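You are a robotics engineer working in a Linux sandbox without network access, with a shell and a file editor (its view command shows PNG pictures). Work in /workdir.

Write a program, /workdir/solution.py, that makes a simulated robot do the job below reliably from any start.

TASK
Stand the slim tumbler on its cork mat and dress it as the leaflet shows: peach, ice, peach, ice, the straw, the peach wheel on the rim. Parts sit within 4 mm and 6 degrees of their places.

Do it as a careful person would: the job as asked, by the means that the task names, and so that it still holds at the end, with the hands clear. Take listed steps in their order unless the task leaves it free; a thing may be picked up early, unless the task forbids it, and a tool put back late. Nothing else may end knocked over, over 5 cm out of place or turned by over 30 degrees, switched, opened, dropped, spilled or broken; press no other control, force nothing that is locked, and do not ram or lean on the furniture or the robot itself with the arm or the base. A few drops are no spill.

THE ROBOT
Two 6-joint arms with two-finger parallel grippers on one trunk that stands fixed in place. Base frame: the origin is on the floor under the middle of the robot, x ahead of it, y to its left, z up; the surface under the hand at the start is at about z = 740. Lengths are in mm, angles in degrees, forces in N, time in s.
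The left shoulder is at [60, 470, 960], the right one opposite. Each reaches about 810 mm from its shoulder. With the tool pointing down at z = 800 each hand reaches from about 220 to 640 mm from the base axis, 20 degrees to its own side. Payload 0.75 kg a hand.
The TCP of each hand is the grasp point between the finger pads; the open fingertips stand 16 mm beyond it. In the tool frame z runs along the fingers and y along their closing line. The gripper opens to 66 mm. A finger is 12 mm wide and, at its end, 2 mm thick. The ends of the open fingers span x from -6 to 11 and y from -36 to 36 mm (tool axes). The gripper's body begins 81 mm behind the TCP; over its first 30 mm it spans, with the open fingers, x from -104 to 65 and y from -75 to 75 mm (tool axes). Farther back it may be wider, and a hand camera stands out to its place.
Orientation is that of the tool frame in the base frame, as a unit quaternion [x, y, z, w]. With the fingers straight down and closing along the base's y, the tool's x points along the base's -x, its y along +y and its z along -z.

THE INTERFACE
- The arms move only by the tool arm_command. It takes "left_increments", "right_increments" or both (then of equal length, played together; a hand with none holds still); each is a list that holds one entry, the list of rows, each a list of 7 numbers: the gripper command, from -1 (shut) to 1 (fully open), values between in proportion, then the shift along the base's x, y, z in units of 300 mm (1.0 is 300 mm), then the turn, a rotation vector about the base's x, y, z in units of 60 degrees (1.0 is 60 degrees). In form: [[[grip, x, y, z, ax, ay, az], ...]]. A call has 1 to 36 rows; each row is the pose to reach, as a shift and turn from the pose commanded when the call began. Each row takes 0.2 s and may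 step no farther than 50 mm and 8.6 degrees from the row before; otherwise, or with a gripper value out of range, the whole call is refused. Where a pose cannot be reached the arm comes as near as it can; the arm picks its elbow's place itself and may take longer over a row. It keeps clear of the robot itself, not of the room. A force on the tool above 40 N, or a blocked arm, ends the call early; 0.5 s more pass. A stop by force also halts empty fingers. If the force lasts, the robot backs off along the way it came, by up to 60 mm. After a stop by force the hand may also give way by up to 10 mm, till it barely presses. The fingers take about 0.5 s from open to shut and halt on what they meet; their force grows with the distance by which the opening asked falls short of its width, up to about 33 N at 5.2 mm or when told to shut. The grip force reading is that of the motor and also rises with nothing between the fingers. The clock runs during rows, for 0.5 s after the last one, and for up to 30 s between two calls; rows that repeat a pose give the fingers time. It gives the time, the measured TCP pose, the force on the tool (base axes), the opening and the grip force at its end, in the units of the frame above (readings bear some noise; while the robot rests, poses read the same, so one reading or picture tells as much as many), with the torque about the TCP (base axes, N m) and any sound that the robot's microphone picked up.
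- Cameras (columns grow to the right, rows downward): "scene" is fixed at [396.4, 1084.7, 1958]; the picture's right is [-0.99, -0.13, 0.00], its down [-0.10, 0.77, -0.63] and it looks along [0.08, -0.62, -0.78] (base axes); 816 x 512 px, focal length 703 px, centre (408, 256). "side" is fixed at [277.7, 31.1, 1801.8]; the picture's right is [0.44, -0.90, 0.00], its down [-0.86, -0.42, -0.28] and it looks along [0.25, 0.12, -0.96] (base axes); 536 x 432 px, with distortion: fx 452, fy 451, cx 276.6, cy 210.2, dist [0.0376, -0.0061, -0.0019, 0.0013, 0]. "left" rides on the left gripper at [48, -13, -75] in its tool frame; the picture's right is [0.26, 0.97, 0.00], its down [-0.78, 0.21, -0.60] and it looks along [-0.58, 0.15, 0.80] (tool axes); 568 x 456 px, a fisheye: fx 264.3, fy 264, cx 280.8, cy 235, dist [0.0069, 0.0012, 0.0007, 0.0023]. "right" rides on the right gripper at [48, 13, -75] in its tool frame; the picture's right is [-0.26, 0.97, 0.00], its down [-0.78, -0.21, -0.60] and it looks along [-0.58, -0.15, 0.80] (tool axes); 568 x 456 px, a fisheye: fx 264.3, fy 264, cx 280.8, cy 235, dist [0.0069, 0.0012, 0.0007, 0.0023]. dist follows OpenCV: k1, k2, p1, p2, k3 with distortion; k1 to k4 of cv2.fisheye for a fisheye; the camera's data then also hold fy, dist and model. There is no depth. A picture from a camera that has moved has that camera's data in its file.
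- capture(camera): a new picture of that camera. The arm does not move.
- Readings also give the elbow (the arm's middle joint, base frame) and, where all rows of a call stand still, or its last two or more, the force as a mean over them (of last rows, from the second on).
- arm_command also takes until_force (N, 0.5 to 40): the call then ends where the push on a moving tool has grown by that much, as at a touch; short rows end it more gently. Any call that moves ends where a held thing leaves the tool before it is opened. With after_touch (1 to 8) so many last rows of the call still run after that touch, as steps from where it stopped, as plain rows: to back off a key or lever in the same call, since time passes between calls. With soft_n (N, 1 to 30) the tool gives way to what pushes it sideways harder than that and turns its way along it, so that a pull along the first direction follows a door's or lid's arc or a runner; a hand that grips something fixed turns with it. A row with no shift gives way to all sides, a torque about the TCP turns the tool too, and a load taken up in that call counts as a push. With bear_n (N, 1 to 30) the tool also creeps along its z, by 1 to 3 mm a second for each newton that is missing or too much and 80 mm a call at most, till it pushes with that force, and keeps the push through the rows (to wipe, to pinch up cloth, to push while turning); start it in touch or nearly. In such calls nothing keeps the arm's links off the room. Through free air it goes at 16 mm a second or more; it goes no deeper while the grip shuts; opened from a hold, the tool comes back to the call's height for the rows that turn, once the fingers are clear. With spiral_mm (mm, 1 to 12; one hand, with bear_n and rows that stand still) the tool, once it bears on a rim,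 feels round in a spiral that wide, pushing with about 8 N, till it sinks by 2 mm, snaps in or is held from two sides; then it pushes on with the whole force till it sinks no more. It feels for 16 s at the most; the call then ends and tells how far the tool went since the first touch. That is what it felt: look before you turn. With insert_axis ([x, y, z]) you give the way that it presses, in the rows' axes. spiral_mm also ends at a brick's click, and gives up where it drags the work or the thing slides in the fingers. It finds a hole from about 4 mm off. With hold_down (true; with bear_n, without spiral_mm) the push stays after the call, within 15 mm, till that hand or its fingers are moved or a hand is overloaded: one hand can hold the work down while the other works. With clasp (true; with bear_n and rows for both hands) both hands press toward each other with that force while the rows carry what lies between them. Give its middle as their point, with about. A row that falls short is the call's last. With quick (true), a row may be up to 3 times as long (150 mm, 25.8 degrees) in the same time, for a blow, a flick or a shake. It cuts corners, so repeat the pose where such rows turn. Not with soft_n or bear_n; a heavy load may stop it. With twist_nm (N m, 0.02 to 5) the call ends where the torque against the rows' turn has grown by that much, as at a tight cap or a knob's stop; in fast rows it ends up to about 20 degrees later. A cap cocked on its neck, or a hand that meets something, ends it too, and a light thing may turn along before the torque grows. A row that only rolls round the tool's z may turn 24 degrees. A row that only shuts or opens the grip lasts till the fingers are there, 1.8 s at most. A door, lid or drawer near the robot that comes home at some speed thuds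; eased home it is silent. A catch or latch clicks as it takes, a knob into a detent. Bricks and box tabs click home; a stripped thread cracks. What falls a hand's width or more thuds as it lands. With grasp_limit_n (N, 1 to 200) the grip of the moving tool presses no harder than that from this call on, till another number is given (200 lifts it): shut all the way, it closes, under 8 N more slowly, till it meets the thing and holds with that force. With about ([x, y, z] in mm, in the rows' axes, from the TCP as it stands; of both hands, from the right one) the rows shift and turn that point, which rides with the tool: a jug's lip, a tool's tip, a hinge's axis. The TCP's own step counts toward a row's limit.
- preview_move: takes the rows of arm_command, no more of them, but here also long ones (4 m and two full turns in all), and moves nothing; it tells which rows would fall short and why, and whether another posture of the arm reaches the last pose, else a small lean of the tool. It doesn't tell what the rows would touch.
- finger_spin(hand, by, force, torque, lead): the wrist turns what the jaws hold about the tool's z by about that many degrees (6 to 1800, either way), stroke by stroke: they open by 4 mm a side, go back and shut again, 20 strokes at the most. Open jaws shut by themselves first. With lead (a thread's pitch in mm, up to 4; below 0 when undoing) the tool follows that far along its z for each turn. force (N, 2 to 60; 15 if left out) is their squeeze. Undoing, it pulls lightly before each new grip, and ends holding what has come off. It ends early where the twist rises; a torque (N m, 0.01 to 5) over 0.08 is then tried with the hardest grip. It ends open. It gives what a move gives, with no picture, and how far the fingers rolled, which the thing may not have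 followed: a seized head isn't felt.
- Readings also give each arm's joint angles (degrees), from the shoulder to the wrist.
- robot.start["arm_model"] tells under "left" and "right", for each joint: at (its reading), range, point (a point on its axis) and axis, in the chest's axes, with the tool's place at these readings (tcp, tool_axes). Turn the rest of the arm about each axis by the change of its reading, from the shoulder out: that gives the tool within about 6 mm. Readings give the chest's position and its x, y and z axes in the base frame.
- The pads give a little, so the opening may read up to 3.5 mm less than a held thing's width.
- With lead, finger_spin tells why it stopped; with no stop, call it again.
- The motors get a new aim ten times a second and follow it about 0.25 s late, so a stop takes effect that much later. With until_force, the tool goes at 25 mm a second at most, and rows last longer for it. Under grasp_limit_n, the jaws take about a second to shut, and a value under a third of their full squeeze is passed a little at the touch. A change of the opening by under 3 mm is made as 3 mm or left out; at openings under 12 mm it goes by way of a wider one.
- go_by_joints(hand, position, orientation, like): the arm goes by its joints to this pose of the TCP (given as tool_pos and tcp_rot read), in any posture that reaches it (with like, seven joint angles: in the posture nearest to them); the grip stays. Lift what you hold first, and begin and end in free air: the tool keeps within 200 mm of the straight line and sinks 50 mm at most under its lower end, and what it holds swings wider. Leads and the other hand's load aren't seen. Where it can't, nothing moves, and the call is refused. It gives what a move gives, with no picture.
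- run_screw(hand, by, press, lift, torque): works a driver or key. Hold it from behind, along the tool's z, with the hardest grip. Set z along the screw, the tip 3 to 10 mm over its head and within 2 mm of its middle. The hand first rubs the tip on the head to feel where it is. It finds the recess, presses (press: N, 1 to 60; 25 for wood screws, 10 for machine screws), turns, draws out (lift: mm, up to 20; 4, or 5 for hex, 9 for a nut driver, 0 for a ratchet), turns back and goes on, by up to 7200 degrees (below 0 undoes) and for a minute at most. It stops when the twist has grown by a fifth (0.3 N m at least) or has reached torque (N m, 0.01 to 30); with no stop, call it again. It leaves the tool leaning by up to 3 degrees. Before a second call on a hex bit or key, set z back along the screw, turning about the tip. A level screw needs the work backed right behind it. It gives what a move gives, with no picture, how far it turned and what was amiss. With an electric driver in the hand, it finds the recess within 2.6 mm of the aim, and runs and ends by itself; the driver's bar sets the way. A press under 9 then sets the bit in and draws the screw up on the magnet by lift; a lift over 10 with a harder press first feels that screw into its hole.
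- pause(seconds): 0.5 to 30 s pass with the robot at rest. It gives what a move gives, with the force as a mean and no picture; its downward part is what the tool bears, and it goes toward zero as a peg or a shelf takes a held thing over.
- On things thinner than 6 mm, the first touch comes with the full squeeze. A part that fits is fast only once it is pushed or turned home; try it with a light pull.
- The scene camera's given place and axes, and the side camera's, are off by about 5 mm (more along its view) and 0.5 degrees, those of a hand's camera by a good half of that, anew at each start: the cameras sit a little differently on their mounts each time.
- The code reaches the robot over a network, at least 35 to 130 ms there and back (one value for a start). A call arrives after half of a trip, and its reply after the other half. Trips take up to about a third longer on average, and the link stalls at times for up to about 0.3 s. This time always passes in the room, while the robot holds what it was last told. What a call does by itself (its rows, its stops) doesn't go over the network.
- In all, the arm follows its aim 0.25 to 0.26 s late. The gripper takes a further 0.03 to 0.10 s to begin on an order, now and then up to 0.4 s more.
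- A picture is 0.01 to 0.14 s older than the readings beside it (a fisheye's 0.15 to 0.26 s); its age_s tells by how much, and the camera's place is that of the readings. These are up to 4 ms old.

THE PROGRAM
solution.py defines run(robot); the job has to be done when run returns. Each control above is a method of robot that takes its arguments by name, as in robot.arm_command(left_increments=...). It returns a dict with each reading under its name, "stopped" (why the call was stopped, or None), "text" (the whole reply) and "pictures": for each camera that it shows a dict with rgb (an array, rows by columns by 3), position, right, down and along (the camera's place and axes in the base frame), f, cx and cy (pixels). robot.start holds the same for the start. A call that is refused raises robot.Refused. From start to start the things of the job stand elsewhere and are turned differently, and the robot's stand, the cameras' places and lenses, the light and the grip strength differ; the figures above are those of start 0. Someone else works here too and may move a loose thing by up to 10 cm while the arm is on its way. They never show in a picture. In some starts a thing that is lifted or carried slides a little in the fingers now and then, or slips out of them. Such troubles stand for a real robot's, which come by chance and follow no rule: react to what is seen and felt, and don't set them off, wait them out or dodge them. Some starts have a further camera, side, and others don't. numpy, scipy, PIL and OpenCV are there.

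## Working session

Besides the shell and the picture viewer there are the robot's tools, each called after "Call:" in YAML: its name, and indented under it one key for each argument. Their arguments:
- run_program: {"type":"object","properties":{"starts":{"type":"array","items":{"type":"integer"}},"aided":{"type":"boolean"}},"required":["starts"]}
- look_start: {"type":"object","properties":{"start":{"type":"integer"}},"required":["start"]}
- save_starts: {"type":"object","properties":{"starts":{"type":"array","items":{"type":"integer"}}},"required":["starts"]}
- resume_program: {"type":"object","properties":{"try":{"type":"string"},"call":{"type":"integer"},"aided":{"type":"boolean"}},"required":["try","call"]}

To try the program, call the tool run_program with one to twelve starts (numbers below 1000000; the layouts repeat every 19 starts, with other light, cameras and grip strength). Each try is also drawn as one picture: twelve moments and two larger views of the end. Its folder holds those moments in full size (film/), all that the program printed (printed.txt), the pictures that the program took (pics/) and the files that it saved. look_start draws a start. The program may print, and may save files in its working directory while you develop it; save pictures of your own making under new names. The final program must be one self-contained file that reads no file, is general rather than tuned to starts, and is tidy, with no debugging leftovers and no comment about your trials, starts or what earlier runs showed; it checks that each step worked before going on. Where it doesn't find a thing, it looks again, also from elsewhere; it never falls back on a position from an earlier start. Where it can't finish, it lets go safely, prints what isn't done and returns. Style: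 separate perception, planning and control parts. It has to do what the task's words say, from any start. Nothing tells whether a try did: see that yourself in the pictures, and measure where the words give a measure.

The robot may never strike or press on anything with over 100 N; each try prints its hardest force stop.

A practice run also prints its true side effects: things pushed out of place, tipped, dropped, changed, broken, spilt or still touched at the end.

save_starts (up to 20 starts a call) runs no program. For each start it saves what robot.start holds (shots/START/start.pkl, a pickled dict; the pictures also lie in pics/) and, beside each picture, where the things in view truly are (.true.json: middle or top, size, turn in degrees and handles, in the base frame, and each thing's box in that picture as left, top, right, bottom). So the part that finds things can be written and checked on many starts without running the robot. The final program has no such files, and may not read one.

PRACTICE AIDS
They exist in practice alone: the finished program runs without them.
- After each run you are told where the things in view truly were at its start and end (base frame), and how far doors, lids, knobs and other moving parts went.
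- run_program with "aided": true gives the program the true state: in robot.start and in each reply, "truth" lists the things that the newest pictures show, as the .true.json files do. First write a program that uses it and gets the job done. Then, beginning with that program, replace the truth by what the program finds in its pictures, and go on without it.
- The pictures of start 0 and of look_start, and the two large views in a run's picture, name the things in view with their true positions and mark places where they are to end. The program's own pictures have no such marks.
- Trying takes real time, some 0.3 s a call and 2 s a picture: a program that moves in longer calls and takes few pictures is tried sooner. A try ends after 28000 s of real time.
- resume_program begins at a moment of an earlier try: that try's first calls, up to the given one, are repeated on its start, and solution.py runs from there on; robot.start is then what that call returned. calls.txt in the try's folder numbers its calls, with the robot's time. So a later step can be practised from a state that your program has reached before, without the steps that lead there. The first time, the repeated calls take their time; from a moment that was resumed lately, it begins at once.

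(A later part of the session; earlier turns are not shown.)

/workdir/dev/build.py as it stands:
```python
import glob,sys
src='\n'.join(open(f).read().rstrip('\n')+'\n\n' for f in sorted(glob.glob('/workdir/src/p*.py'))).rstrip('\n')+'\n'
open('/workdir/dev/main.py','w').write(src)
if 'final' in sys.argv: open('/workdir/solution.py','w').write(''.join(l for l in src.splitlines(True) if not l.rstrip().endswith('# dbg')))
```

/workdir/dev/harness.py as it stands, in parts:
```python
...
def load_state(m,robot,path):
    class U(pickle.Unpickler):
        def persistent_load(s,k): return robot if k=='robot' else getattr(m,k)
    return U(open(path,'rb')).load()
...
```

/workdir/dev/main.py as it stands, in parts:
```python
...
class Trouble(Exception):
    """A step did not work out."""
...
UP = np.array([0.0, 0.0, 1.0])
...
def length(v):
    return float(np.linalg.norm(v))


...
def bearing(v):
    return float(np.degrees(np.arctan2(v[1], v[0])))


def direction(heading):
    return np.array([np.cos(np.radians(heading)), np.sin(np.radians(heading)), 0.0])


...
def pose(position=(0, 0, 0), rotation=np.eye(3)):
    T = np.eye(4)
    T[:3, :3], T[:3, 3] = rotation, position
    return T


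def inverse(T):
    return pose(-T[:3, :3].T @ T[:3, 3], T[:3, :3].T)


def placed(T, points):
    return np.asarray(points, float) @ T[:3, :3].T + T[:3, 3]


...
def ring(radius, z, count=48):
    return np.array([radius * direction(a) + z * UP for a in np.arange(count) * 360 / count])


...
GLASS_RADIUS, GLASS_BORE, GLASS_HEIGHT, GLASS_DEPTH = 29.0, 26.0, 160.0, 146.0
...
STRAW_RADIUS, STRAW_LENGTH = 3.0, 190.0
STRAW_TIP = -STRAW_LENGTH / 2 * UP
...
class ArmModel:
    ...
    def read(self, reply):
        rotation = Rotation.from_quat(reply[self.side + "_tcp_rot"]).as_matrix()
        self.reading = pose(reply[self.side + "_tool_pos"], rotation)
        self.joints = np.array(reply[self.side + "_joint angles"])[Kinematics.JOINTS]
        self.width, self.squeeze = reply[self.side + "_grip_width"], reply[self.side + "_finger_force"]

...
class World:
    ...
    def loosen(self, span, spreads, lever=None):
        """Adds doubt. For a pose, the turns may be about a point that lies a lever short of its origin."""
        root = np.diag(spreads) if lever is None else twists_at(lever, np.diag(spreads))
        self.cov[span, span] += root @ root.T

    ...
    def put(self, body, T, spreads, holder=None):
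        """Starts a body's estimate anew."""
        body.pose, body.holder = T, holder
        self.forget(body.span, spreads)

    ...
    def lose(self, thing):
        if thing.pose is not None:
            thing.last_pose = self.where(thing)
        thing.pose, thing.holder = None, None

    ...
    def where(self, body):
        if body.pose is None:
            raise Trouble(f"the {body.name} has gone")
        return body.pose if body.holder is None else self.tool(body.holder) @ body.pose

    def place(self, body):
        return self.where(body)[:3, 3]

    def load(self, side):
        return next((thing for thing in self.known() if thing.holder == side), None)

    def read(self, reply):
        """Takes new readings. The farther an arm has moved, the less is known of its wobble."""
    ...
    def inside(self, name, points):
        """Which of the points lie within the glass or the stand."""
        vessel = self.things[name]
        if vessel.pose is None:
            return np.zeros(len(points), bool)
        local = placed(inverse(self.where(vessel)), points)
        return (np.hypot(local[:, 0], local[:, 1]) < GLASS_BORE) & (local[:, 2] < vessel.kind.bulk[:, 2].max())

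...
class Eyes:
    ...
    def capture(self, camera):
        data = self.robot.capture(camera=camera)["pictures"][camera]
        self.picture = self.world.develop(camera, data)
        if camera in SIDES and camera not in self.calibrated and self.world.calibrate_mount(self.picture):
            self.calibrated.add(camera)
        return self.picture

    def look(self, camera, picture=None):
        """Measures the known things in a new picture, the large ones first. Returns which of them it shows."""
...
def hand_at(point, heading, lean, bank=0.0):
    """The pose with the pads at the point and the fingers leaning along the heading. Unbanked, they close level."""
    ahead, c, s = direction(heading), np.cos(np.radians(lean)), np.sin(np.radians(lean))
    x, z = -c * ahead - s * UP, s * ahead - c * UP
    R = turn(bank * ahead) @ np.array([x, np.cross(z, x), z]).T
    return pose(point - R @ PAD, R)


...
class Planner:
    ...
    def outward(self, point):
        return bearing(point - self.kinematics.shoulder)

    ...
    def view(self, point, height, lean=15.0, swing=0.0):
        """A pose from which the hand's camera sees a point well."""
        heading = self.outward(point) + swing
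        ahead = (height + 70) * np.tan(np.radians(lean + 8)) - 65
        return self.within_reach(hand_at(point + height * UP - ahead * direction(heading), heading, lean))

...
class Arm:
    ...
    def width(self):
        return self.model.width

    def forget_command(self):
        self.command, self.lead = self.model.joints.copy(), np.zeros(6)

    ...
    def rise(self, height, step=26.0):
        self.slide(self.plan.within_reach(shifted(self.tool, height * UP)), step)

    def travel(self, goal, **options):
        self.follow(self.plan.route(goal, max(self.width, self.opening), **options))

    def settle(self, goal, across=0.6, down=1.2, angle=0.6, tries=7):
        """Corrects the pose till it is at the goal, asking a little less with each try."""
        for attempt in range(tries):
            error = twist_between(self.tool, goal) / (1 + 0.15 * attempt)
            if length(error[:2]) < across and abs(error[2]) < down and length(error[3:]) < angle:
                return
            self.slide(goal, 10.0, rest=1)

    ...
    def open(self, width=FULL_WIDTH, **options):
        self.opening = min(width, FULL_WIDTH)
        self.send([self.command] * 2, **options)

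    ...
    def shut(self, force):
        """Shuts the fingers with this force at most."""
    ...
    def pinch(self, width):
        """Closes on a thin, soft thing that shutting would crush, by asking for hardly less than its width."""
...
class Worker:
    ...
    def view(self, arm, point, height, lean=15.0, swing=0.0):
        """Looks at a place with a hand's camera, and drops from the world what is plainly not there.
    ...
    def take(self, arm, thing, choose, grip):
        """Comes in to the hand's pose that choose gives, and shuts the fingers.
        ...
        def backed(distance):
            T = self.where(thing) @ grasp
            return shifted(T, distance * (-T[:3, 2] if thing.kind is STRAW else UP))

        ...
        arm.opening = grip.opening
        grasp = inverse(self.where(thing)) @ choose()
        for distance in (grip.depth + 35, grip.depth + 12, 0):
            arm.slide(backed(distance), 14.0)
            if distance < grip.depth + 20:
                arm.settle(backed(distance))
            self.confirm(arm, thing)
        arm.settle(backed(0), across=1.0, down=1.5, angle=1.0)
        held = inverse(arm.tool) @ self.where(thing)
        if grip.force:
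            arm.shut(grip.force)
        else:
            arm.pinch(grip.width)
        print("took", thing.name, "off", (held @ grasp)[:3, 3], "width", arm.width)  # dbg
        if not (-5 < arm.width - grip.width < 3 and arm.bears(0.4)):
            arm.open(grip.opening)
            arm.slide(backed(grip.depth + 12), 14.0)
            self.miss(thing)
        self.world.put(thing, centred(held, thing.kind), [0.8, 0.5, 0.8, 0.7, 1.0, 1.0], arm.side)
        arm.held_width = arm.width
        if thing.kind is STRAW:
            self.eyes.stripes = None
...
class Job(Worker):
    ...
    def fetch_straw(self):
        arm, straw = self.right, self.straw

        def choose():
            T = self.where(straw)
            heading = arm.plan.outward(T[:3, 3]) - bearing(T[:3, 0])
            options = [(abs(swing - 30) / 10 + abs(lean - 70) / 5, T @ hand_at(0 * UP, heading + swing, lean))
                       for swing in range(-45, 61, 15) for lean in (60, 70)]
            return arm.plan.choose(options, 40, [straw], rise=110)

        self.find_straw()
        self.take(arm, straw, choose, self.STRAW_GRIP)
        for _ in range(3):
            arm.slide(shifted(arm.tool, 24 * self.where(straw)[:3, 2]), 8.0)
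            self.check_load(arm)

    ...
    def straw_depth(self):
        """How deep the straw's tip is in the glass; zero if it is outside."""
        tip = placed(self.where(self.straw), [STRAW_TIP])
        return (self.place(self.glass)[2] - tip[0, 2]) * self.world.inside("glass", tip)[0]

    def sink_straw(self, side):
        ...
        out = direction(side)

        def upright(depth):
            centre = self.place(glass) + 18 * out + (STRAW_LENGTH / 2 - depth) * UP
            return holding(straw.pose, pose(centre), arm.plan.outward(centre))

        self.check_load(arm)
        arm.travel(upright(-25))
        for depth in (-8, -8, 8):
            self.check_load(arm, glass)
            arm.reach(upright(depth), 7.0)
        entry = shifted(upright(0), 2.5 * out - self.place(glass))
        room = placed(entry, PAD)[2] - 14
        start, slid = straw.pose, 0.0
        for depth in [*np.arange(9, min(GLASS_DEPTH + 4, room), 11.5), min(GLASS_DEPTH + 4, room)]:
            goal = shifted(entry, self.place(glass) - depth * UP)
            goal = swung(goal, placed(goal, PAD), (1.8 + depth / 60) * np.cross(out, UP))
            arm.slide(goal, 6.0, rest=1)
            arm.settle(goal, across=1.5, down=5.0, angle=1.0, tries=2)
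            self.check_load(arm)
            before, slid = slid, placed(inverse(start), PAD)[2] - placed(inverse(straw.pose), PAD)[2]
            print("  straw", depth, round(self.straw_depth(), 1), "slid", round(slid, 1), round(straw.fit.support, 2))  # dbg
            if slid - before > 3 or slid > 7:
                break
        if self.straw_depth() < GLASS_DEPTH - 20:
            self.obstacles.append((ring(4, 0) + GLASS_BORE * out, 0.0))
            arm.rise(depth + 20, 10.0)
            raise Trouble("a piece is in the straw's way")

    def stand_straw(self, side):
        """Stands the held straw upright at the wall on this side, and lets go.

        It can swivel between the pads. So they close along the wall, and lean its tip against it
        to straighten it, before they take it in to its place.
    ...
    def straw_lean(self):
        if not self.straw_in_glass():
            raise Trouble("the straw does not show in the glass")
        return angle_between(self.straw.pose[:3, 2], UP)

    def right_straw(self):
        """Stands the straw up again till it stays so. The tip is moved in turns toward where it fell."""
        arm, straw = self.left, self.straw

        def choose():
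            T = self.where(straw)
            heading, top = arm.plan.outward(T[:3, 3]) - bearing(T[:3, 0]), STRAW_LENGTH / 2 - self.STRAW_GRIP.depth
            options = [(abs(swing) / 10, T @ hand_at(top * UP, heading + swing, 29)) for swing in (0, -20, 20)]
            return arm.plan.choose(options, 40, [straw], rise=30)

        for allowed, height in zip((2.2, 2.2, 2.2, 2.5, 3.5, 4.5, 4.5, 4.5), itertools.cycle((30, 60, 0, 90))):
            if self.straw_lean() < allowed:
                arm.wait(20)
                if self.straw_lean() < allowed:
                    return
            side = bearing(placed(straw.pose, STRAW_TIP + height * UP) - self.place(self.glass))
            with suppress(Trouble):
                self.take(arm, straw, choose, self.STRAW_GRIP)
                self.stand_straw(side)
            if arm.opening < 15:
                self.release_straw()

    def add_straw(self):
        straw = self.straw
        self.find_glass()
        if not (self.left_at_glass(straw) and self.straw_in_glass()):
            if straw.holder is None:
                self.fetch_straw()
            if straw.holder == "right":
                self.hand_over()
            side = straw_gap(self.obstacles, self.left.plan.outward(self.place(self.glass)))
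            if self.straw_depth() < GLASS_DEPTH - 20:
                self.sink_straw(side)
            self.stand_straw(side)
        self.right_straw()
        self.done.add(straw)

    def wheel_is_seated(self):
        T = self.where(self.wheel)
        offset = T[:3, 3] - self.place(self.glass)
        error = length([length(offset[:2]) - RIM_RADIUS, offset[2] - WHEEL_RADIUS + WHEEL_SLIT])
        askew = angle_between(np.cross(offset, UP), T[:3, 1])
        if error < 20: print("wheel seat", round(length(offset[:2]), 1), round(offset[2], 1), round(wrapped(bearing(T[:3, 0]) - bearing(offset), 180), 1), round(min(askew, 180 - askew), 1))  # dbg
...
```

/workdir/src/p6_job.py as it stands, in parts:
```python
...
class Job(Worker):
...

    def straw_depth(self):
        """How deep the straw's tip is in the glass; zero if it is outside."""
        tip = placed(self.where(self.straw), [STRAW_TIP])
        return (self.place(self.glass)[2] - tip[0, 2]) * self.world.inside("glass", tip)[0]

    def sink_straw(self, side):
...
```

Call:
run_program:
  starts: [152]
  aided: true

```text
start 152: the program ran to its end; ended at 690 s after 568 calls; force stops 0; side effects: none; picture: runs/138_start152/film.png
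truly, at the start (base frame, mm): rimmed cork mat middle [588.0, 239.0, 745.0], turned -75.0 degrees; slim sugared tumbler middle [538.0, 382.0, 820.0], turned -92.0 degrees; peach piece middle [418.0, 125.0, 764.0], turned -91.0 degrees; ice block middle [678.0, 501.0, 760.0], turned -112.0 degrees; peach piece middle [456.0, 69.0, 764.0], turned -111.0 degrees; ice block middle [647.0, 450.0, 760.0], turned -126.0 degrees; peach wheel middle [418.0, 17.0, 786.0], turned -103.0 degrees; striped straw middle [611.0, -86.0, 841.0], turned -90.0 degrees; garnish board middle [430.0, 65.0, 761.0], turned -103.0 degrees; wooden straw stand middle [609.0, -84.0, 765.0], turned -90.0 degrees; steel ice pan middle [665.0, 475.0, 746.0], turned -120.0 degrees
truly, at the end (base frame, mm): rimmed cork mat middle [588.0, 239.0, 745.0], turned -75.0 degrees; slim sugared tumbler middle [588.0, 239.0, 825.0], turned -105.0 degrees; peach piece middle [593.0, 243.0, 832.0], turned -110.0 degrees; ice block middle [590.0, 246.0, 862.0], turned -104.0 degrees; peach piece middle [592.0, 243.0, 773.0], turned 5.0 degrees; ice block middle [584.0, 233.0, 803.0], turned -111.0 degrees; peach wheel middle [612.0, 229.0, 909.0], turned -24.0 degrees; striped straw middle [566.0, 248.0, 854.0], turned 13.0 degrees; peach cube middle [349.0, -549.0, 753.0], turned -105.0 degrees; cocktail cherry middle [396.0, -561.0, 753.0], turned -78.0 degrees; square fruit dish middle [366.0, -579.0, 746.0], turned -105.0 degrees; peach cube middle [383.0, -609.0, 753.0], turned -87.0 degrees; steel ice pan middle [665.0, 475.0, 746.0], turned -120.0 degrees; wooden straw stand middle [608.0, -84.0, 765.0], turned -90.0 degrees
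[42] Trying again, as the glass is not in the middle of its mat.
  STOP stopped in row 4 (left hand): the held thing left the tool; the commanded pose is now the measured one
[217] Trying again, as the left arm was stopped: stopped in row 4 (left hand): the held thing left the tool; the commanded pose is now the measured one.
calls 568 pics 143 cpu 51
```

```bash
cd /workdir && grep -n "^STRAW_\|^STRIPE\|^GLASS_\|^PAD" src/*.py | cut -c1-150; sed -n 390,436p runs/137_start152/calls.txt | awk '{printf "%s:%s:%s ",$1,$2,substr($4,1,3)}'; cat > solution.py <<'EOF'
def run(robot):
    r=robot.capture(camera='left')
    print(robot.start['left_tool_pos'],robot.start['left_tcp_rot'])
    for t in r['truth']:
        if 'striped' in t['name'] or 'tumbler' in t['name']: print(t)
EOF
```

```text
src/p2_perception.py:5:GLASS_RADIUS, GLASS_BORE, GLASS_HEIGHT, GLASS_DEPTH = 29.0, 26.0, 160.0, 146.0
src/p2_perception.py:7:STRAW_RADIUS, STRAW_LENGTH = 3.0, 190.0
src/p2_perception.py:8:STRAW_TIP = -STRAW_LENGTH / 2 * UP
src/p2_perception.py:9:STRIPE_PITCH = 19.0
src/p2_perception.py:49:STRAW_END = replace(STRAW, shape=np.vstack([ring(STRAW_RADIUS, STRAW_LENGTH / 2 - z, 12) for z in (0, 65)]))
src/p2_perception.py:51:PAD = np.array([3.0, 0.0, 12.0])    # where the fingers touch what they hold, in the tool frame
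390:439.8:cap 391:440.0:cap 392:441.6:arm 393:441.6:cap 394:443.7:arm 395:444.7:arm 396:445.6:arm 397:446.6:arm 398:447.6:arm 399:448.6:arm 400:449.6:arm 401:449.6:cap 402:450.9:arm 403:451.9:arm 404:452.9:arm 405:453.8:arm 406:454.8:arm 407:454.8:cap 408:456.6:arm 409:457.5:arm 410:458.5:arm 411:459.5:arm 412:459.6:cap 413:460.5:arm 414:461.8:arm 415:461.9:cap 416:463.2:arm 417:463.2:cap 418:464.1:arm 419:465.5:arm 420:465.5:cap 421:466.8:arm 422:466.9:cap 423:467.8:arm 424:470.4:arm 425:470.4:cap 426:470.6:cap 427:472.2:arm 428:472.3:cap 429:474.0:arm 430:475.0:arm 431:476.0:arm 432:476.9:arm 433:477.0:cap 434:478.3:arm 435:479.3:arm 436:479.3:cap 
```

Call:
resume_program:
  try: "137_start152"
  call: 384
  aided: true

```text
start 152: the program ran to its end; ended at 435 s after 1 calls; force stops 0; side effects: pg straw is still touched; picture: runs/139_start152/film.png
truly, at the start (base frame, mm): rimmed cork mat middle [588.0, 239.0, 745.0], turned -75.0 degrees; slim sugared tumbler middle [538.0, 382.0, 820.0], turned -92.0 degrees; peach piece middle [418.0, 125.0, 764.0], turned -91.0 degrees; ice block middle [678.0, 501.0, 760.0], turned -112.0 degrees; peach piece middle [456.0, 69.0, 764.0], turned -111.0 degrees; ice block middle [647.0, 450.0, 760.0], turned -126.0 degrees; peach wheel middle [418.0, 17.0, 786.0], turned -103.0 degrees; striped straw middle [611.0, -86.0, 841.0], turned -90.0 degrees; garnish board middle [430.0, 65.0, 761.0], turned -103.0 degrees; wooden straw stand middle [609.0, -84.0, 765.0], turned -90.0 degrees; steel ice pan middle [665.0, 475.0, 746.0], turned -120.0 degrees
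truly, at the end (base frame, mm): rimmed cork mat middle [588.0, 239.0, 745.0], turned -75.0 degrees; slim sugared tumbler middle [587.0, 238.0, 825.0], turned -105.0 degrees; peach piece middle [584.0, 243.0, 831.0], turned -126.0 degrees; ice block middle [588.0, 244.0, 863.0], turned -106.0 degrees; peach piece middle [594.0, 236.0, 773.0], turned -9.0 degrees; ice block middle [588.0, 232.0, 804.0], turned 87.0 degrees; peach wheel middle [418.0, 17.0, 786.0], turned -103.0 degrees; striped straw middle [576.0, 221.0, 1000.0], turned 10.0 degrees; peach cube middle [349.0, -549.0, 753.0], turned -105.0 degrees; cocktail cherry middle [396.0, -561.0, 753.0], turned -78.0 degrees; square fruit dish middle [366.0, -579.0, 746.0], turned -105.0 degrees; peach cube middle [383.0, -609.0, 753.0], turned -87.0 degrees; leaflet middle [874.0, 166.0, 873.0], turned -107.0 degrees; garnish board middle [430.0, 65.0, 761.0], turned -103.0 degrees; wooden straw stand middle [609.0, -84.0, 765.0], turned -90.0 degrees; steel ice pan middle [665.0, 475.0, 746.0], turned -120.0 degrees
[573.3, 225.2, 1073.4] [0.239, 0.947, -0.048, 0.211]
{'name': 'slim sugared tumbler', 'centre': [587.0, 238.0, 825.0], 'size': [58.0, 58.0, 160.0], 'yaw': -105.0, 'tilt': 0, 'foot_top_z': [745.0, 905.0]}
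{'name': 'striped straw', 'centre': [576.0, 221.0, 1000.0], 'size': [6.0, 6.0, 190.0], 'yaw': 10.0, 'tilt': 2, 'foot_top_z': [905.0, 1095.0]}
```

```bash
cd /workdir && python - <<'EOF'
import glob,json,numpy as np
from scipy.spatial.transform import Rotation as R
calls=[l.split() for l in open('runs/137_start152/calls.txt') if l[0].isdigit()]
caps=[c for c in calls if c[3]=='capture']
pics=sorted(f for f in glob.glob('runs/137_start152/pics/*.json') if '/000_' not in f)
print(len(caps),len(pics)); print(open(pics[90]).read()[:600])
for c,p in zip(caps,pics):
    k=int(p.split('/')[-1][:3])
    if 335<k<500:
        d=json.load(open(p)); print(c[0],p.split('/')[-1][:-5],np.round(d['position'],0),end=' | ')
EOF
grep -E "straw|  end" runs/138_start152/dbg.txt | sed -n 1,60p | cut -c1-70 | tr '\n' '|'
```

```text
203 203
{"position": [501.4, 249.5, 1158.6], "right": [0.2488, 0.9643, -0.0914], "down": [0.4944, -0.0453, 0.8681], "along": [0.8329, -0.2612, -0.4879], "f": 264.3, "cx": 280.8, "cy": 235.0, "fy": 264.0, "dist": [0.0069, 0.0012, 0.0007, 0.0023], "model": "fisheye", "age_s": 0.224}
298 336_right [ 568. -171.  884.] | 300 338_right [ 568. -171.  907.] | 302 340_right [409. -93. 962.] | 304 343_left [ 393.  196. 1071.] | 317 356_left [ 390.  172. 1051.] | 321 360_left [ 394.  152. 1039.] | 325 365_left [ 395.  132. 1024.] | 355 396_left [ 395.  133. 1019.] | 359 400_left [ 395.  133. 1019.] | 361 402_left [ 502.  246. 1169.] | 365 407_left [ 501.  249. 1147.] | 369 411_left [ 501.  250. 1148.] | 377 419_left [ 501.  249. 1132.] | 383 425_left [ 501.  249. 1120.] | 388 431_left [ 499.  250. 1110.] | 390 433_left [ 501.  250. 1159.] | 391 434_left [ 501.  250. 1159.] | 393 436_left [ 498.  253. 1168.] | 401 444_left [ 518.  244. 1147.] | 407 450_left [ 517.  244. 1149.]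 | 412 455_left [ 517.  244. 1130.] | 415 459_left [ 517.  244. 1116.] | 417 461_left [ 517.  244. 1108.] | 420 464_left [ 516.  244. 1094.] | 422 466_left [ 516.  244. 1085.] | 425 469_left [ 506.  249. 1154.] | 426 470_left [ 506.  249. 1154.] | 428 472_left [ 497.  267. 1162.] | 433 477_left [ 497.  269. 1142.] | 436 480_left [ 497.  268. 1143.] | 439 483_left [ 496.  267. 1126.] | 441 485_left [ 496.  268. 1116.] | 443 488_left [ 498.  269. 1108.] | 445 490_left [ 497.  267. 1096.] | 448 493_left [ 497.  268. 1085.] | 450 495_left [ 499.  267. 1157.] | 451 496_left [ 499.  267. 1157.] | 453 498_left [ 496.  254. 1156.] | [273]   end right 1 0.75 0.7 5.0|[276]   end right 1 1.0 0.8 4.0|[282]   end right 1 1.0 0.8 3.3|[286]   end right 1 -2.25 -1.5 2.7|[327] took straw off [0.5 0.  0.7] width 5.6|[328] load straw 0.29|[330] load straw 0.29|[332] load straw 0.29|[334] load straw 0.29|[336] load straw 0.31|[338]   end left 1 -12.25 -9.2 7.2|[343]   end left 1 -0.25 -0.2 4.0|[346]   end left 1 -0.25 -0.2 3.0|[351]   end left 1 -0.25 -0.2 2.6|[360] took straw off [ 1.   0.8 -0.2] width 5.6|[361] load straw 0.29|[365] load straw 0.3|[367] load straw 0.29|[372] load straw 0.29|[375] load straw 0.29|[381] load straw 0.29|[381]   straw 9.0 9.1 slid 0.0 1.04|[383] load straw 0.29|[383]   straw 20.5 20.3 slid 0.0 1.04|[385] load straw 0.29|[385]   straw 32.0 32.1 slid 0.0 1.04|[387] load straw 0.3|[387]   straw 43.5 42.7 slid 0.0 1.04|[389] load straw 0.3|[389]   straw 55.0 56.7 slid 0.0 1.04|[391] load straw 0.31|[391]   straw 66.5 64.8 slid 0.1 1.04|[393] load straw 0.31|[394]   straw 78.0 78.7 slid 0.1 1.04|[396] load straw 0.31|[396]   straw 89.5 88.5 slid 0.0 1.04|[398] load straw 0.31|[398]   straw 101.0 102.6 slid 0.0 1.04|[400] load straw 0.31|[400]   straw 112.5 110.9 slid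 0.0 1.04|[402] load straw 0.32|[402]   straw 124.0 124.6 slid 0.0 1.04|[404] load straw 0.32|[404]   straw 135.5 135.6 slid 0.0 1.04|[406] load straw 0.32|[406]   straw 147.0 147.0 slid 0.0 1.04|[408] load straw 0.32|[408]   straw 150.0 146.9 slid 1.1 1.04|[410] load straw 0.31|[418] load straw 0.32|[423] straw in glass 0.25 1.9 [-19.9   9.2 -51.1]|[423]   end left 1 -5.5 -2.9 3.1|[428] straw in glass 0.25 1.9 [-19.9   9.2 -51.1]|[428]   end left 1 -3.75 -1.9 2.8|[476]   end left 1 1.25 0.6 1.0|[478]   end left 1 0.75 0.4 1.1|[485]   end left 1 1.25 0.7 1.0|[511] straw in glass 0.27 5.3 [-17.4  13.6 -51.4]|[511]   end left 1 0.75 0.4 3.0|[513]   end left 1 6.0 1.4 0.7|
```

```bash
cd /workdir && python - <<'EOF'
import glob,cv2,numpy as np,pickle,sys
st,log=pickle.load(open('runs/138_start152/log.pkl','rb'))
def p138(k):
    n,kw,rep=log[k-1]; return cv2.cvtColor(rep['pictures']['left']['rgb'],cv2.COLOR_RGB2BGR)
A=[cv2.imread(f'runs/137_start152/pics/{k}_left.png') for k in (343,356,360,365,396,400,411)]
B=[p138(k) for k in (338,343,346,351,361,365,375)]
cv2.imwrite('tmp/a.png',cv2.resize(np.vstack([np.hstack([im[0:330,200:400] for im in r]) for r in (A,B)]),None,fx=1.3,fy=1.3,interpolation=cv2.INTER_CUBIC))
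for k in (361,365,375,381):
    rep=log[k-1][2]; r0=log[k-2][2]
    print(k,r0.get('left_tool_pos'),[(t['centre'],t['tilt']) for t in rep['truth'] if 'striped' in t['name']])
EOF
```

```text
361 [403.8, 43.7, 1010.6] [([412.0, 6.0, 931.0], 25)]
365 [404.0, 43.5, 1012.0] [([413.0, 6.0, 933.0], 25)]
375 [571.6, 246.2, 1100.4] [([570.0, 247.0, 1008.0], 0)]
381 [570.7, 246.7, 1084.3] [([567.0, 247.0, 991.0], 1)]
```

View /workdir/tmp/a.png

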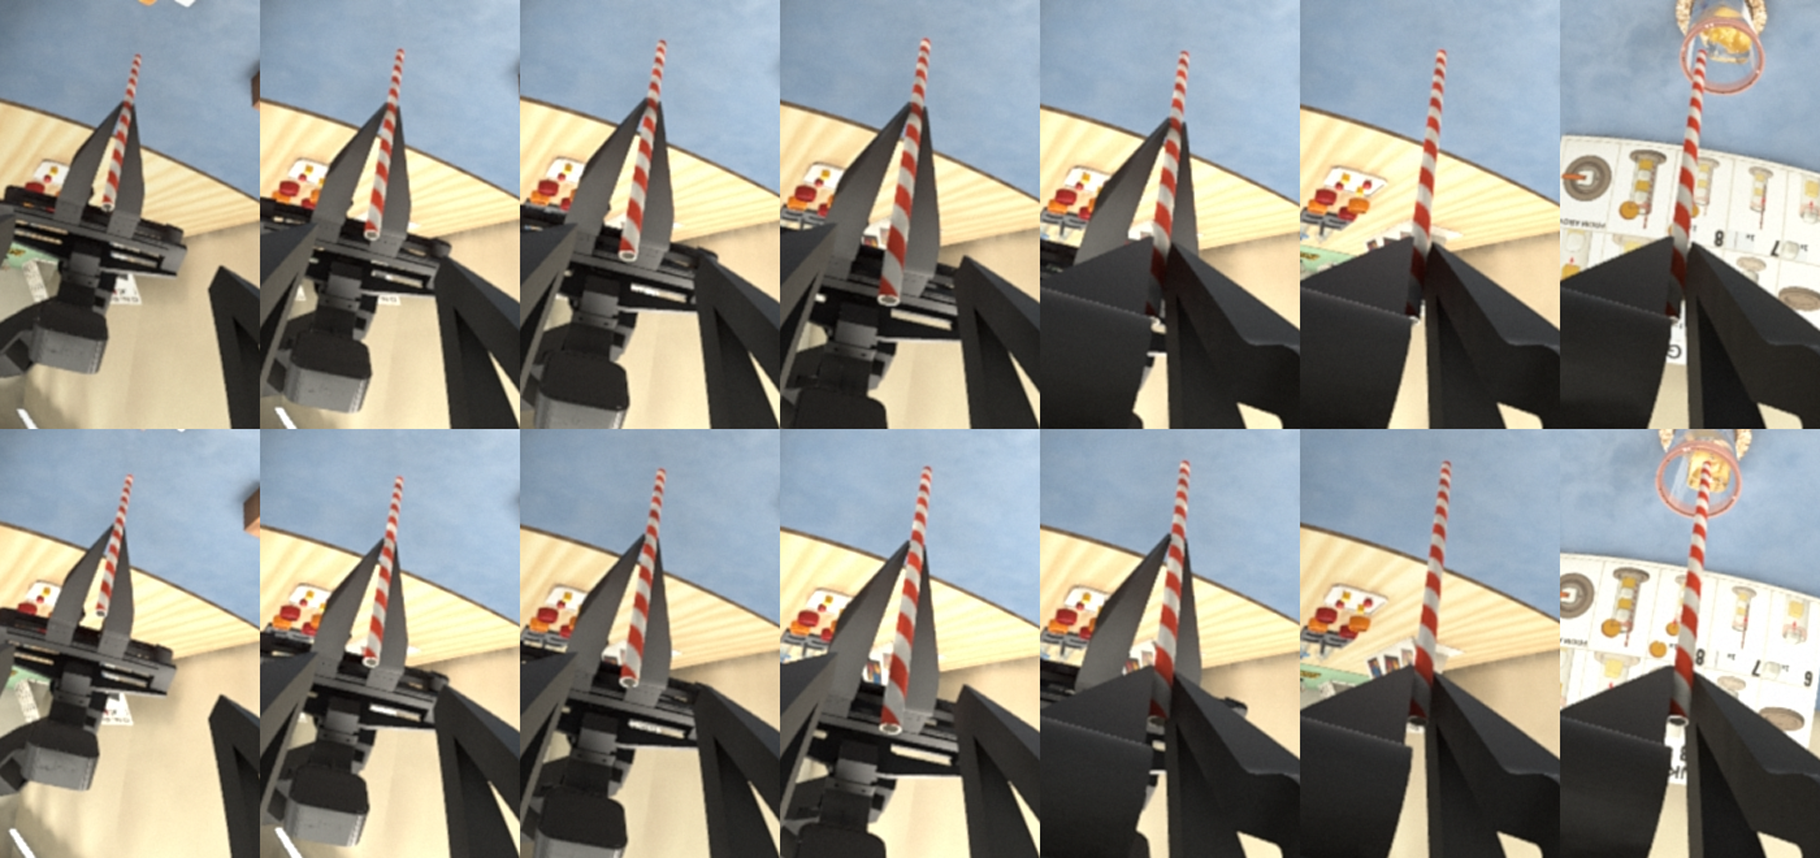

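```bash
cd /workdir && sed -n 1,131p src/p5_control.py
```

```text
# ======================================================================================
# Control
# ======================================================================================

class Arm:
    """Drives one arm. Its joints stick, so each command leads the way that a joint is going."""
    PLAY = np.array([0.10, 0.84, 0.33, 0.0, 0.0, 0.0])      # the lead that a joint needs to move
    MOST_ROWS = 34

    def __init__(self, robot, world, side):
        self.robot, self.world, self.side = robot, world, side
        self.plan, self.model = Planner(world, side), world.arms[side]
        self.opening, self.held_width = FULL_WIDTH, 0.0
        self.forget_command()

    @property
    def tool(self):
        return self.world.tool(self.side)

    @property
    def width(self):
        return self.model.width

    def forget_command(self):
        self.command, self.lead = self.model.joints.copy(), np.zeros(6)

    def play(self, joints):
        T, _, points = self.model.kinematics.forward(joints)
        reach = length((placed(T, [0, 0, -100]) - points[1])[:2])
        return self.PLAY * [1, reach / 525, 1, 1, 1, 1]

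    def send(self, commands, **options):
        """Plays joint commands as rows. Returns why the call was stopped, or None."""
        forward = self.model.kinematics.forward
        start = forward(self.command)[0]
        steps = [twist_between(start, forward(q)[0]) / ([300] * 3 + [60] * 3) for q in commands]
        rows = [[float(self.opening / 33 - 1), *map(float, step)] for step in steps]
        try:
            reply = self.robot.arm_command(**{self.side + "_increments": [rows]}, **options)
        except self.robot.Refused as refusal:
            raise Trouble(f"a move was refused: {refusal}")
        self.world.read(reply)
        self.command = commands[-1]
        if reply["stopped"]:
            self.forget_command()
        return reply["stopped"]

    def follow(self, path, rest=2, **options):
        """Moves along a path of true joint angles, then rests for some rows."""
        joints, command, commands = self.plan.present(), self.command, []
        for following in path:
            step, play = following - joints, self.play(following)
            lead = np.clip(self.lead + step * play / 0.025, -play, play)
            command = command + step + lead - self.lead
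            commands.append(command)
            joints, self.lead = following, lead
        commands += [command] * rest
        for first in range(0, len(commands), self.MOST_ROWS):
            stopped = self.send(commands[first:first + self.MOST_ROWS], **options)
            if stopped:
                raise Trouble(f"the {self.side} arm was stopped: {stopped}")

    def slide(self, goal, step=26.0, **options):
        self.follow(self.plan.line(self.plan.present(), goal, step), **options)

    def rise(self, height, step=26.0):
        self.slide(self.plan.within_reach(shifted(self.tool, height * UP)), step)

    def travel(self, goal, **options):
        self.follow(self.plan.route(goal, max(self.width, self.opening), **options))

    def settle(self, goal, across=0.6, down=1.2, angle=0.6, tries=7):
        """Corrects the pose till it is at the goal, asking a little less with each try."""
        for attempt in range(tries):
            error = twist_between(self.tool, goal) / (1 + 0.15 * attempt)
            if length(error[:2]) < across and abs(error[2]) < down and length(error[3:]) < angle:
                return
            self.slide(goal, 10.0, rest=1)

    def reach(self, goal, step=10.0):
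        self.slide(goal, step)
        self.settle(goal)

    def wait(self, seconds):
        self.world.read(self.robot.pause(seconds=seconds))

    def open(self, width=FULL_WIDTH, **options):
        self.opening = min(width, FULL_WIDTH)
        self.send([self.command] * 2, **options)

    def bears(self, force):
        """Whether the fingers press harder than this. Readings are taken till their noise leaves no doubt."""
        readings = [self.model.squeeze]
        while len(readings) < 12 and abs(np.mean(readings) - force) < 0.55 / np.sqrt(len(readings)):
            self.send([self.command])
            readings.append(self.model.squeeze)
        return np.mean(readings) > force

    def shut(self, force):
        """Shuts the fingers with this force at most."""
        self.opening = 0.0
        self.send([self.command] * 3, grasp_limit_n=force)
        for _ in range(6):
            before = self.width
            self.send([self.command] * 2)
            if abs(self.width - before) < 0.3:
                break

    def prime(self):
        """Readies the empty fingers for a pinch.

        Under 10 mm they move in steps of 2 mm. They land as far over an even width as twice the
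        fraction of their opening, so they close on nothing till that is well short of the next one.
        """
        for _ in range(30):
            self.open(16, grasp_limit_n=200)
            print("prime", self.width)  # dbg
            if 0.45 < self.width % 1 < 0.75:
                break
            self.open(8)

    def pinch(self, width):
        """Closes on a thin, soft thing that shutting would crush, by asking for hardly less than its width."""
        asked = width - 0.15
        for attempt in range(8):
            self.open(16)
            self.open(asked)
            print("pinch", round(asked, 2), self.width, self.model.squeeze)  # dbg
            if self.bears(max(0.9 - 0.1 * attempt, 0.5)) or self.width < 0.8 * width:
                break
            asked = np.clip(self.width + 0.2, 0.9 * width, asked)
```

```bash
cd /workdir && sed -n 325,357p runs/137_start152/calls.txt | awk '{printf "%s:%s ",$1,$2}'; echo; cat > dev/o_creep.py <<'EOF'
import glob,re,pickle,numpy as np
from scipy.spatial.transform import Rotation as R
np.set_printoptions(precision=1,suppress=True,linewidth=190)
rows=[]
for f in sorted(glob.glob('runs/*/dbg.txt'))[-45:]:
    txt=open(f).read(); L=[(int(m.group(1)),m.group(2)) for m in re.finditer(r'\[(\d+)\] took (straw|wheel)',txt)]
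    if not L: continue
    try: st,log=pickle.load(open(f.replace('dbg.txt','log.pkl'),'rb'))
    except Exception: continue
    for k,name in L:
        kw=log[k-1][1]; side=[s for s in('left','right') if s+'_increments' in kw][0]
        j=k-1
        while log[j][0]=='arm_command' and np.abs(np.array(log[j][1][side+'_increments'])[...,1:]).max()<1e-9: j-=1
        i=j
        while log[i][0]!='arm_command' or side+'_increments' not in log[i][1]: i-=1
        a,b=log[i][2],log[k-1][2]
        d=np.array(b[side+'_tool_pos'])-a[side+'_tool_pos']; ang=np.degrees((R.from_quat(b[side+'_tcp_rot'])*R.from_quat(a[side+'_tcp_rot']).inv()).magnitude())
        rows.append((f[5:-8],name,side,k-1-j,d,round(ang,1)))
print(len(rows))
for r in sorted(rows,key=lambda r:-np.linalg.norm(r[4]))[:14]: print(*r)
print('median',np.median([np.linalg.norm(r[4]) for r in rows]),'calls',np.percentile([r[3] for r in rows],[50,75,90,100]))
EOF
python dev/o_creep.py
```

```text
325:376.2 326:377.3 327:378.2 328:379.4 329:380.5 330:381.7 331:382.8 332:383.6 333:384.4 334:385.1 335:385.9 336:386.6 337:387.4 338:388.3 339:389.4 340:390.2 341:391.0 342:391.7 343:392.5 344:393.2 345:394.0 346:394.8 347:395.6 348:396.3 349:397.1 350:397.8 351:398.8 352:399.9 353:400.7 354:401.4 355:401.5 356:402.8 357:404.6 
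64
138_start152 straw right 38 [-1.   0.8  6.3] 0.6
104_start99 straw left 48 [-1.8  1.8  5.2] 0.6
136_start132 straw left 28 [-1.4  0.1  3.4] 0.3
095_start7 straw right 9 [1.  0.4 3.3] 0.5
138_start152 straw left 8 [-0.1 -0.7  3.1] 0.4
115_start108 straw left 18 [-0.4  0.2  3. ] 0.5
135_start132 straw left 4 [ 1.6 -0.7  2.3] 0.5
138_start152 straw left 8 [-0.6  1.3 -2. ] 0.5
098_start92 straw left 9 [-0.8  0.6 -2.2] 0.3
098_start92 straw right 20 [ 0.7 -1.1  2. ] 0.4
104_start99 wheel left 3 [-1.8  0.6 -1.4] 0.6
098_start93 straw left 2 [-0.9 -0.3  2. ] 0.2
098_start82 straw left 4 [-1.3  0.6 -1.6] 0.4
136_start103 straw left 21 [-1.5  0.6  1.2] 0.1
median 1.1764284557927096 calls [ 4.  9. 18. 48.]
```

```bash
cd /workdir && grep -n "    def view(" -A32 src/p4_planning.py | cut -d- -f2-; sed -n 135,153p src/p3_eyes.py; grep -n "def straw_end" -A22 src/p2_perception.py | cut -d- -f2-; grep -n "def loosen_along" -A8 src/p2_perception.py | cut -d- -f2-; grep -n "def inside" -A8 src/p2_perception.py | cut -d- -f2-
```

```text
96:    def view(self, point, height, lean=15.0, swing=0.0):
        """A pose from which the hand's camera sees a point well."""
        heading = self.outward(point) + swing
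        ahead = (height + 70) * np.tan(np.radians(lean + 8)) - 65
        return self.within_reach(hand_at(point + height * UP - ahead * direction(heading), heading, lean))

    def view_down(self, point):
        """A pose with the hand's camera at or over the point, from where it sees what is right below."""
        mount = self.world.cameras[self.side].pose[:3, 3]
        spin = pose(rotation=turn(-90 * UP))
        options = [(lean / 5 + higher / 3, pose(point + higher * UP - T[:3, :3] @ mount, T[:3, :3]))
                   for lean, higher in itertools.product(range(15, 45, 5), (0, 15, 30))
                   for T in [hand_at(point, self.outward(point), lean) @ spin]]
        return self.choose(options, FULL_WIDTH, rise=0.0)

    def present(self):
        return self.kinematics.solve(self.world.tool(self.side), self.model.true_joints())

    def posture(self, T):
        """The joints for a pose, with the elbow up and the wrist bent the usual way."""
        joints = self.kinematics.solve(T, [-bearing(self.wrist(T)), 30, 70, 0, 60, 0])
        if joints[4] < 0:
            joints[3:] = joints[3] + 180, -joints[4], joints[5] + 180
        return wrapped(joints)

    def strain(self, T, stretch=False):
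        """How awkward a pose is for the arm; infinite if it is out of reach. A stretch lowers the shoulder fully."""
        reach = length(self.wrist(T))
        if reach > self.LONGEST_REACH:
            return np.inf
        joints, (least, most) = self.posture(T), (self.kinematics.limits + [8, -8]).T
        most[1] += 8 * stretch
        miss = length(twist_between(self.kinematics.forward(joints)[0], T))
        T = pose(tips[best] + STRAW_LENGTH / 2 * axes[best], turn_onto(UP, axes[best]))
        print("straw in glass", round(scores.max(), 2), round(angle_between(axes[best], UP), 1), T[:3, 3] - rim)  # dbg
        if scores.max() < 0.08:
            return False
        self.world.put(straw, T, [1.2, 1.2, 0.3, 0, 0, 0])
        self.world.loosen(straw.span, [0, 0, 0, 1.5, 1.5, 0], T[:3, 3] - tips[best])
        self.world.measure(self.picture, straw, search=False)
        return True

    def shows_load(self, thing):
        """Whether the last picture has the held straw or wheel next to the pads."""
        picture, T = self.picture, self.world.where(thing)
        if thing.kind is STRAW:
            along = placed(inverse(thing.pose), PAD)[2] - 10 - np.arange(STRIPE_PITCH)
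            print("load", thing.name, round(abs(picture.stripes(T[:3, 3], T[:3, 2], along)), 2))  # dbg
            return abs(picture.stripes(T[:3, 3], T[:3, 2], along)) > 0.08
        region = picture.region(placed(T, thing.kind.shape), 0) > picture.blind
        return region.any() and picture.shown(thing.kind)[region].mean() > 0.3

167:    def straw_end(self, end, axis, hidden):
        """How far beyond this point a straw ends along its axis, or None if that does not show.

        It ends between its last red and the place where the next red is due.
        """
        along = np.arange(-45, 32, 0.5)
        across = unit(np.cross(axis, self.eye - end))
        reds = along[self.redness(end + np.outer(np.linspace(-2.6, 2.6, 5), across), axis, along).max(0) > 0.2]
        gaps = np.diff(np.r_[reds, along[-1]]) > 12
        if not gaps.any():
            return None
        last = reds[np.argmax(gaps)]
        due = reds[reds > last - STRIPE_PITCH][0] + STRIPE_PITCH
        near = end + np.outer(last + np.arange(-8, 9), axis)
        if last < along[0] + STRIPE_PITCH or nearest(hidden, self.pixels(near)).any():
            return None
        return (last + due) / 2

    def shown(self, kind):
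        """How much each pixel looks like a thing of this kind, from 0 to 1."""
        return np.clip(self.channel(kind.channel) / (1.5 * kind.level), 0, 1)

    def cover(self, mask, points, margin):
400:    def loosen_along(self, load, shift):
        """Adds doubt that a held thing may have slid by a shift, which is given in the base frame."""
        twist = np.r_[shift @ self.tool(load.holder)[:3, :3], 0, 0, 0]
        self.cov[load.span, load.span] += np.outer(twist, twist)

    def forget(self, span, spreads):
        self.cov[span], self.cov[:, span] = 0, 0
        self.loosen(span, spreads)

502:    def inside(self, name, points):
        """Which of the points lie within the glass or the stand."""
        vessel = self.things[name]
        if vessel.pose is None:
            return np.zeros(len(points), bool)
        local = placed(inverse(self.where(vessel)), points)
        return (np.hypot(local[:, 0], local[:, 1]) < GLASS_BORE) & (local[:, 2] < vessel.kind.bulk[:, 2].max())

    def hidden(self, picture, thing, T=None):
```

```bash
cd /workdir && python - <<'EOF'
import sys; sys.path.insert(0,'dev'); from ed import *
sub(p5,'''    def pinch(self, width):
        """Closes on a thin, soft thing that shutting would crush, by asking for hardly less than its width."""
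        asked = width - 0.15
        for attempt in range(8):
            self.open(16)
            self.open(asked)
''','''    def pinch(self, width, goal):
        """Closes on a thin, soft thing that shutting would crush, by asking for hardly less than its width.

        The arm creeps meanwhile, so it is set back to the goal for each try. Returns its pose as the fingers closed.
        """
        asked = width - 0.15
        for attempt in range(8):
            self.open(16)
            self.settle(goal, across=1.5, down=2.0, angle=1.5, tries=3)
            self.open(asked)
            closed_at = self.tool
''')
sub(p5,'''            asked = np.clip(self.width + 0.2, 0.9 * width, asked)''','''            asked = np.clip(self.width + 0.2, 0.9 * width, asked)
        return closed_at''')
sub(p6,'''        held = inverse(arm.tool) @ self.where(thing)
        if grip.force:
            arm.shut(grip.force)
        else:
            arm.pinch(grip.width)
''','''        closed_at = arm.tool
        if grip.force:
            arm.shut(grip.force)
        else:
            closed_at = arm.pinch(grip.width, backed(0))
        held = inverse(closed_at) @ self.where(thing)
''')
sub(p6,'''        for depth in (-8, -8, 8):
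''','''        for depth in (-8, -8, 15):
''')
sub(p6,'''        for depth in [*np.arange(9, min(GLASS_DEPTH + 4, room), 11.5), min(GLASS_DEPTH + 4, room)]:''','''        for depth in [*np.arange(16, min(GLASS_DEPTH + 4, room), 11.5), min(GLASS_DEPTH + 4, room)]:''')
sub(p6,'''            if slid - before > 3 or slid > 7:
                break
        if self.straw_depth() < GLASS_DEPTH - 20:
            self.obstacles.append((ring(4, 0) + GLASS_BORE * out, 0.0))
            arm.rise(depth + 20, 10.0)
            raise Trouble("a piece is in the straw's way")
''','''            if slid - before > 3 or slid > 7:
                if self.straw_depth() < GLASS_DEPTH - 20:
                    self.draw_straw(side)
                break

    def draw_straw(self, side):
        """Draws the held straw out of the glass, and gives up this side."""
        self.obstacles.append((ring(4, 0) + GLASS_BORE * direction(side), 0.0))
        self.left.rise(self.straw_depth() + 30, 10.0)
        raise Trouble("the straw does not go down to the bottom")
''')
sub(p6,'''    def right_straw(self):
        """Stands the straw up again till it stays so. The tip is moved in turns toward where it fell."""
        arm, straw = self.left, self.straw

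        def choose():
            T = self.where(straw)
            heading, top = arm.plan.outward(T[:3, 3]) - bearing(T[:3, 0]), STRAW_LENGTH / 2 - self.STRAW_GRIP.depth
            options = [(abs(swing) / 10, T @ hand_at(top * UP, heading + swing, 29)) for swing in (0, -20, 20)]
            return arm.plan.choose(options, 40, [straw], rise=30)

''','''    def straw_is_down(self):
        """Measures the straw's height from aside. A second look has to confirm that it stands too high."""
        arm, straw = self.left, self.straw
        if straw.pose is None:
            self.straw_lean()
        for swing in (0, 30):
            self.world.loosen(straw.span, [0, 0, 8, 0, 0, 0])
            arm.travel(arm.plan.view(placed(self.where(straw), -STRAW_TIP), 70, 25, swing))
            self.eyes.look(arm.side)
            print("down?", (self.place(self.glass) - placed(self.where(straw), STRAW_TIP))[2] - GLASS_DEPTH)  # dbg
            if (self.place(self.glass) - placed(self.where(straw), STRAW_TIP))[2] > GLASS_DEPTH - 5:
                return True
        return False

    def retake_straw(self):
        arm, straw = self.left, self.straw

        def choose():
            T = self.where(straw)
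            heading, top = arm.plan.outward(T[:3, 3]) - bearing(T[:3, 0]), STRAW_LENGTH / 2 - self.STRAW_GRIP.depth
            options = [(abs(swing) / 10, T @ hand_at(top * UP, heading + swing, 29)) for swing in (0, -20, 20)]
            return arm.plan.choose(options, 40, [straw], rise=30)

        self.take(arm, straw, choose, self.STRAW_GRIP)

    def right_straw(self):
        """Stands the straw up again till it stays so. The tip is moved in turns toward where it fell."""
        arm, straw = self.left, self.straw
''')
sub(p6,'''                self.take(arm, straw, choose, self.STRAW_GRIP)
                self.stand_straw(side)
''','''                self.retake_straw()
                self.stand_straw(side)
''')
sub(p6,'''        self.right_straw()
        self.done.add(straw)
''','''        self.right_straw()
        if not self.straw_is_down():
            if self.attempt < self.TRIES - 1:
                self.retake_straw()
                self.draw_straw(bearing(placed(self.where(straw), STRAW_TIP) - self.place(self.glass)))
            print("Not done: the straw does not stand on the bottom of the glass.")
        self.done.add(straw)
''')
EOF
python dev/build.py; awk 'length>120' dev/main.py | grep -v dbg; ls runs/138_start152/state_*; grep -n "pause" runs/137_start152/calls.txt; grep -n "def tool" -A4 src/p2_perception.py
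```

```text
runs/138_start152/state_121.pkl
runs/138_start152/state_155.pkl
runs/138_start152/state_195.pkl
runs/138_start152/state_264.pkl
runs/138_start152/state_266.pkl
runs/138_start152/state_3.pkl
runs/138_start152/state_430.pkl
runs/138_start152/state_509.pkl
runs/138_start152/state_564.pkl
runs/138_start152/state_81.pkl
702:702 739.9 s pause
364:    def tool(self):
365-        """The tool's true pose, and its twist per unit of each error."""
366-        true, J, _ = self.kinematics.forward(self.true_joints())
367-        return true @ inverse(self.kinematics.forward(self.joints)[0]) @ self.reading, J @ self.error_terms()
368-
--
434:    def tool(self, side):
435-        return self.arms[side].tool()[0]
436-
437-    def where(self, body):
438-        if body.pose is None:
```

```bash
cd /workdir && python - <<'EOF'
import sys; sys.path.insert(0,'dev'); from ed import *
sub(p6,'''    def straw_depth(self):
        """How deep the straw's tip is in the glass; zero if it is outside."""
        tip = placed(self.where(self.straw), [STRAW_TIP])
        return (self.place(self.glass)[2] - tip[0, 2]) * self.world.inside("glass", tip)[0]
''','''    def straw_tip(self):
        """Where the straw's tip is from the middle of the rim."""
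        return placed(self.where(self.straw), STRAW_TIP) - self.place(self.glass)

    def straw_depth(self):
        """How deep the straw's tip is in the glass; zero if it is outside."""
        tip = self.straw_tip()
        return max(-tip[2], 0.0) if length(tip[:2]) < GLASS_BORE else 0.0
''')
sub(p6,'''        self.left.rise(self.straw_depth() + 30, 10.0)''','''        self.left.rise(30 - self.straw_tip()[2], 10.0)''')
sub(p6,'''            print("down?", (self.place(self.glass) - placed(self.where(straw), STRAW_TIP))[2] - GLASS_DEPTH)  # dbg
            if (self.place(self.glass) - placed(self.where(straw), STRAW_TIP))[2] > GLASS_DEPTH - 5:
''','''            print("down?", self.straw_tip()[2] + GLASS_DEPTH, round(straw.fit.support, 2))  # dbg
            if self.straw_tip()[2] < 5 - GLASS_DEPTH:
''')
sub(p6,'''self.draw_straw(bearing(placed(self.where(straw), STRAW_TIP) - self.place(self.glass)))''','''self.draw_straw(bearing(self.straw_tip()))''')
EOF
python dev/build.py; cat > dev/x_h152.py <<'EOF'
import harness, numpy as np
def go(r):
    import main as m
    job=harness.load_state(m,r,'/workdir/runs/138_start152/state_430.pkl'); W=job.world; W.read(r.start)
    for a in job.arms.values(): a.forget_command()
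    g=job.glass; W.loosen(g.span,[2,2,0,0,0,0]); job.done.discard(job.straw)
    W.put(job.straw,m.pose(job.place(g)+[20,0,-50]),[1,1,1,1,1,1]); W.lose(job.straw)
    steps=job.steps; job.steps=lambda:steps()[7:8]
    job.run()
EOF
cat > solution.py <<'EOF'
import sys; sys.path.insert(0,'/workdir/dev')
import harness, x_h152
def run(robot): harness.run(robot,x_h152.go)
EOF
sed -n 700,708p runs/137_start152/calls.txt | tr '\n' ';'
```

```text
700 719.2 s arm_command;701 719.2 s capture;702 739.9 s pause;703 741.3 s arm_command;704 741.4 s capture;705 744.9 s arm_command;706 744.9 s capture;707 752.9 s arm_command;708 753.9 s arm_command;
```

Call:
resume_program:
  try: "137_start152"
  call: 706
  aided: true

```text
start 152: the program ran to its end; ended at 1025 s after 208 calls; force stops 0; side effects: none; picture: runs/140_start152/film.png
truly, at the start (base frame, mm): rimmed cork mat middle [588.0, 239.0, 745.0], turned -75.0 degrees; slim sugared tumbler middle [538.0, 382.0, 820.0], turned -92.0 degrees; peach piece middle [418.0, 125.0, 764.0], turned -91.0 degrees; ice block middle [678.0, 501.0, 760.0], turned -112.0 degrees; peach piece middle [456.0, 69.0, 764.0], turned -111.0 degrees; ice block middle [647.0, 450.0, 760.0], turned -126.0 degrees; peach wheel middle [418.0, 17.0, 786.0], turned -103.0 degrees; striped straw middle [611.0, -86.0, 841.0], turned -90.0 degrees; garnish board middle [430.0, 65.0, 761.0], turned -103.0 degrees; wooden straw stand middle [609.0, -84.0, 765.0], turned -90.0 degrees; steel ice pan middle [665.0, 475.0, 746.0], turned -120.0 degrees
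truly, at the end (base frame, mm): rimmed cork mat middle [588.0, 239.0, 745.0], turned -75.0 degrees; slim sugared tumbler middle [587.0, 238.0, 825.0], turned -105.0 degrees; ice block middle [589.0, 245.0, 863.0], turned -105.0 degrees; peach wheel middle [418.0, 17.0, 786.0], turned -103.0 degrees; striped straw middle [567.0, 233.0, 854.0], turned 22.0 degrees; peach cube middle [349.0, -549.0, 753.0], turned -105.0 degrees; cocktail cherry middle [396.0, -561.0, 753.0], turned -78.0 degrees; square fruit dish middle [366.0, -579.0, 746.0], turned -105.0 degrees; peach cube middle [383.0, -609.0, 753.0], turned -87.0 degrees; steel ice pan middle [665.0, 475.0, 746.0], turned -120.0 degrees; wooden straw stand middle [609.0, -84.0, 765.0], turned -90.0 degrees
[99] Trying again, as the straw does not go down to the bottom.
[129] Trying again, as the straw does not go down to the bottom.
calls 208 pics 61 cpu 25
```

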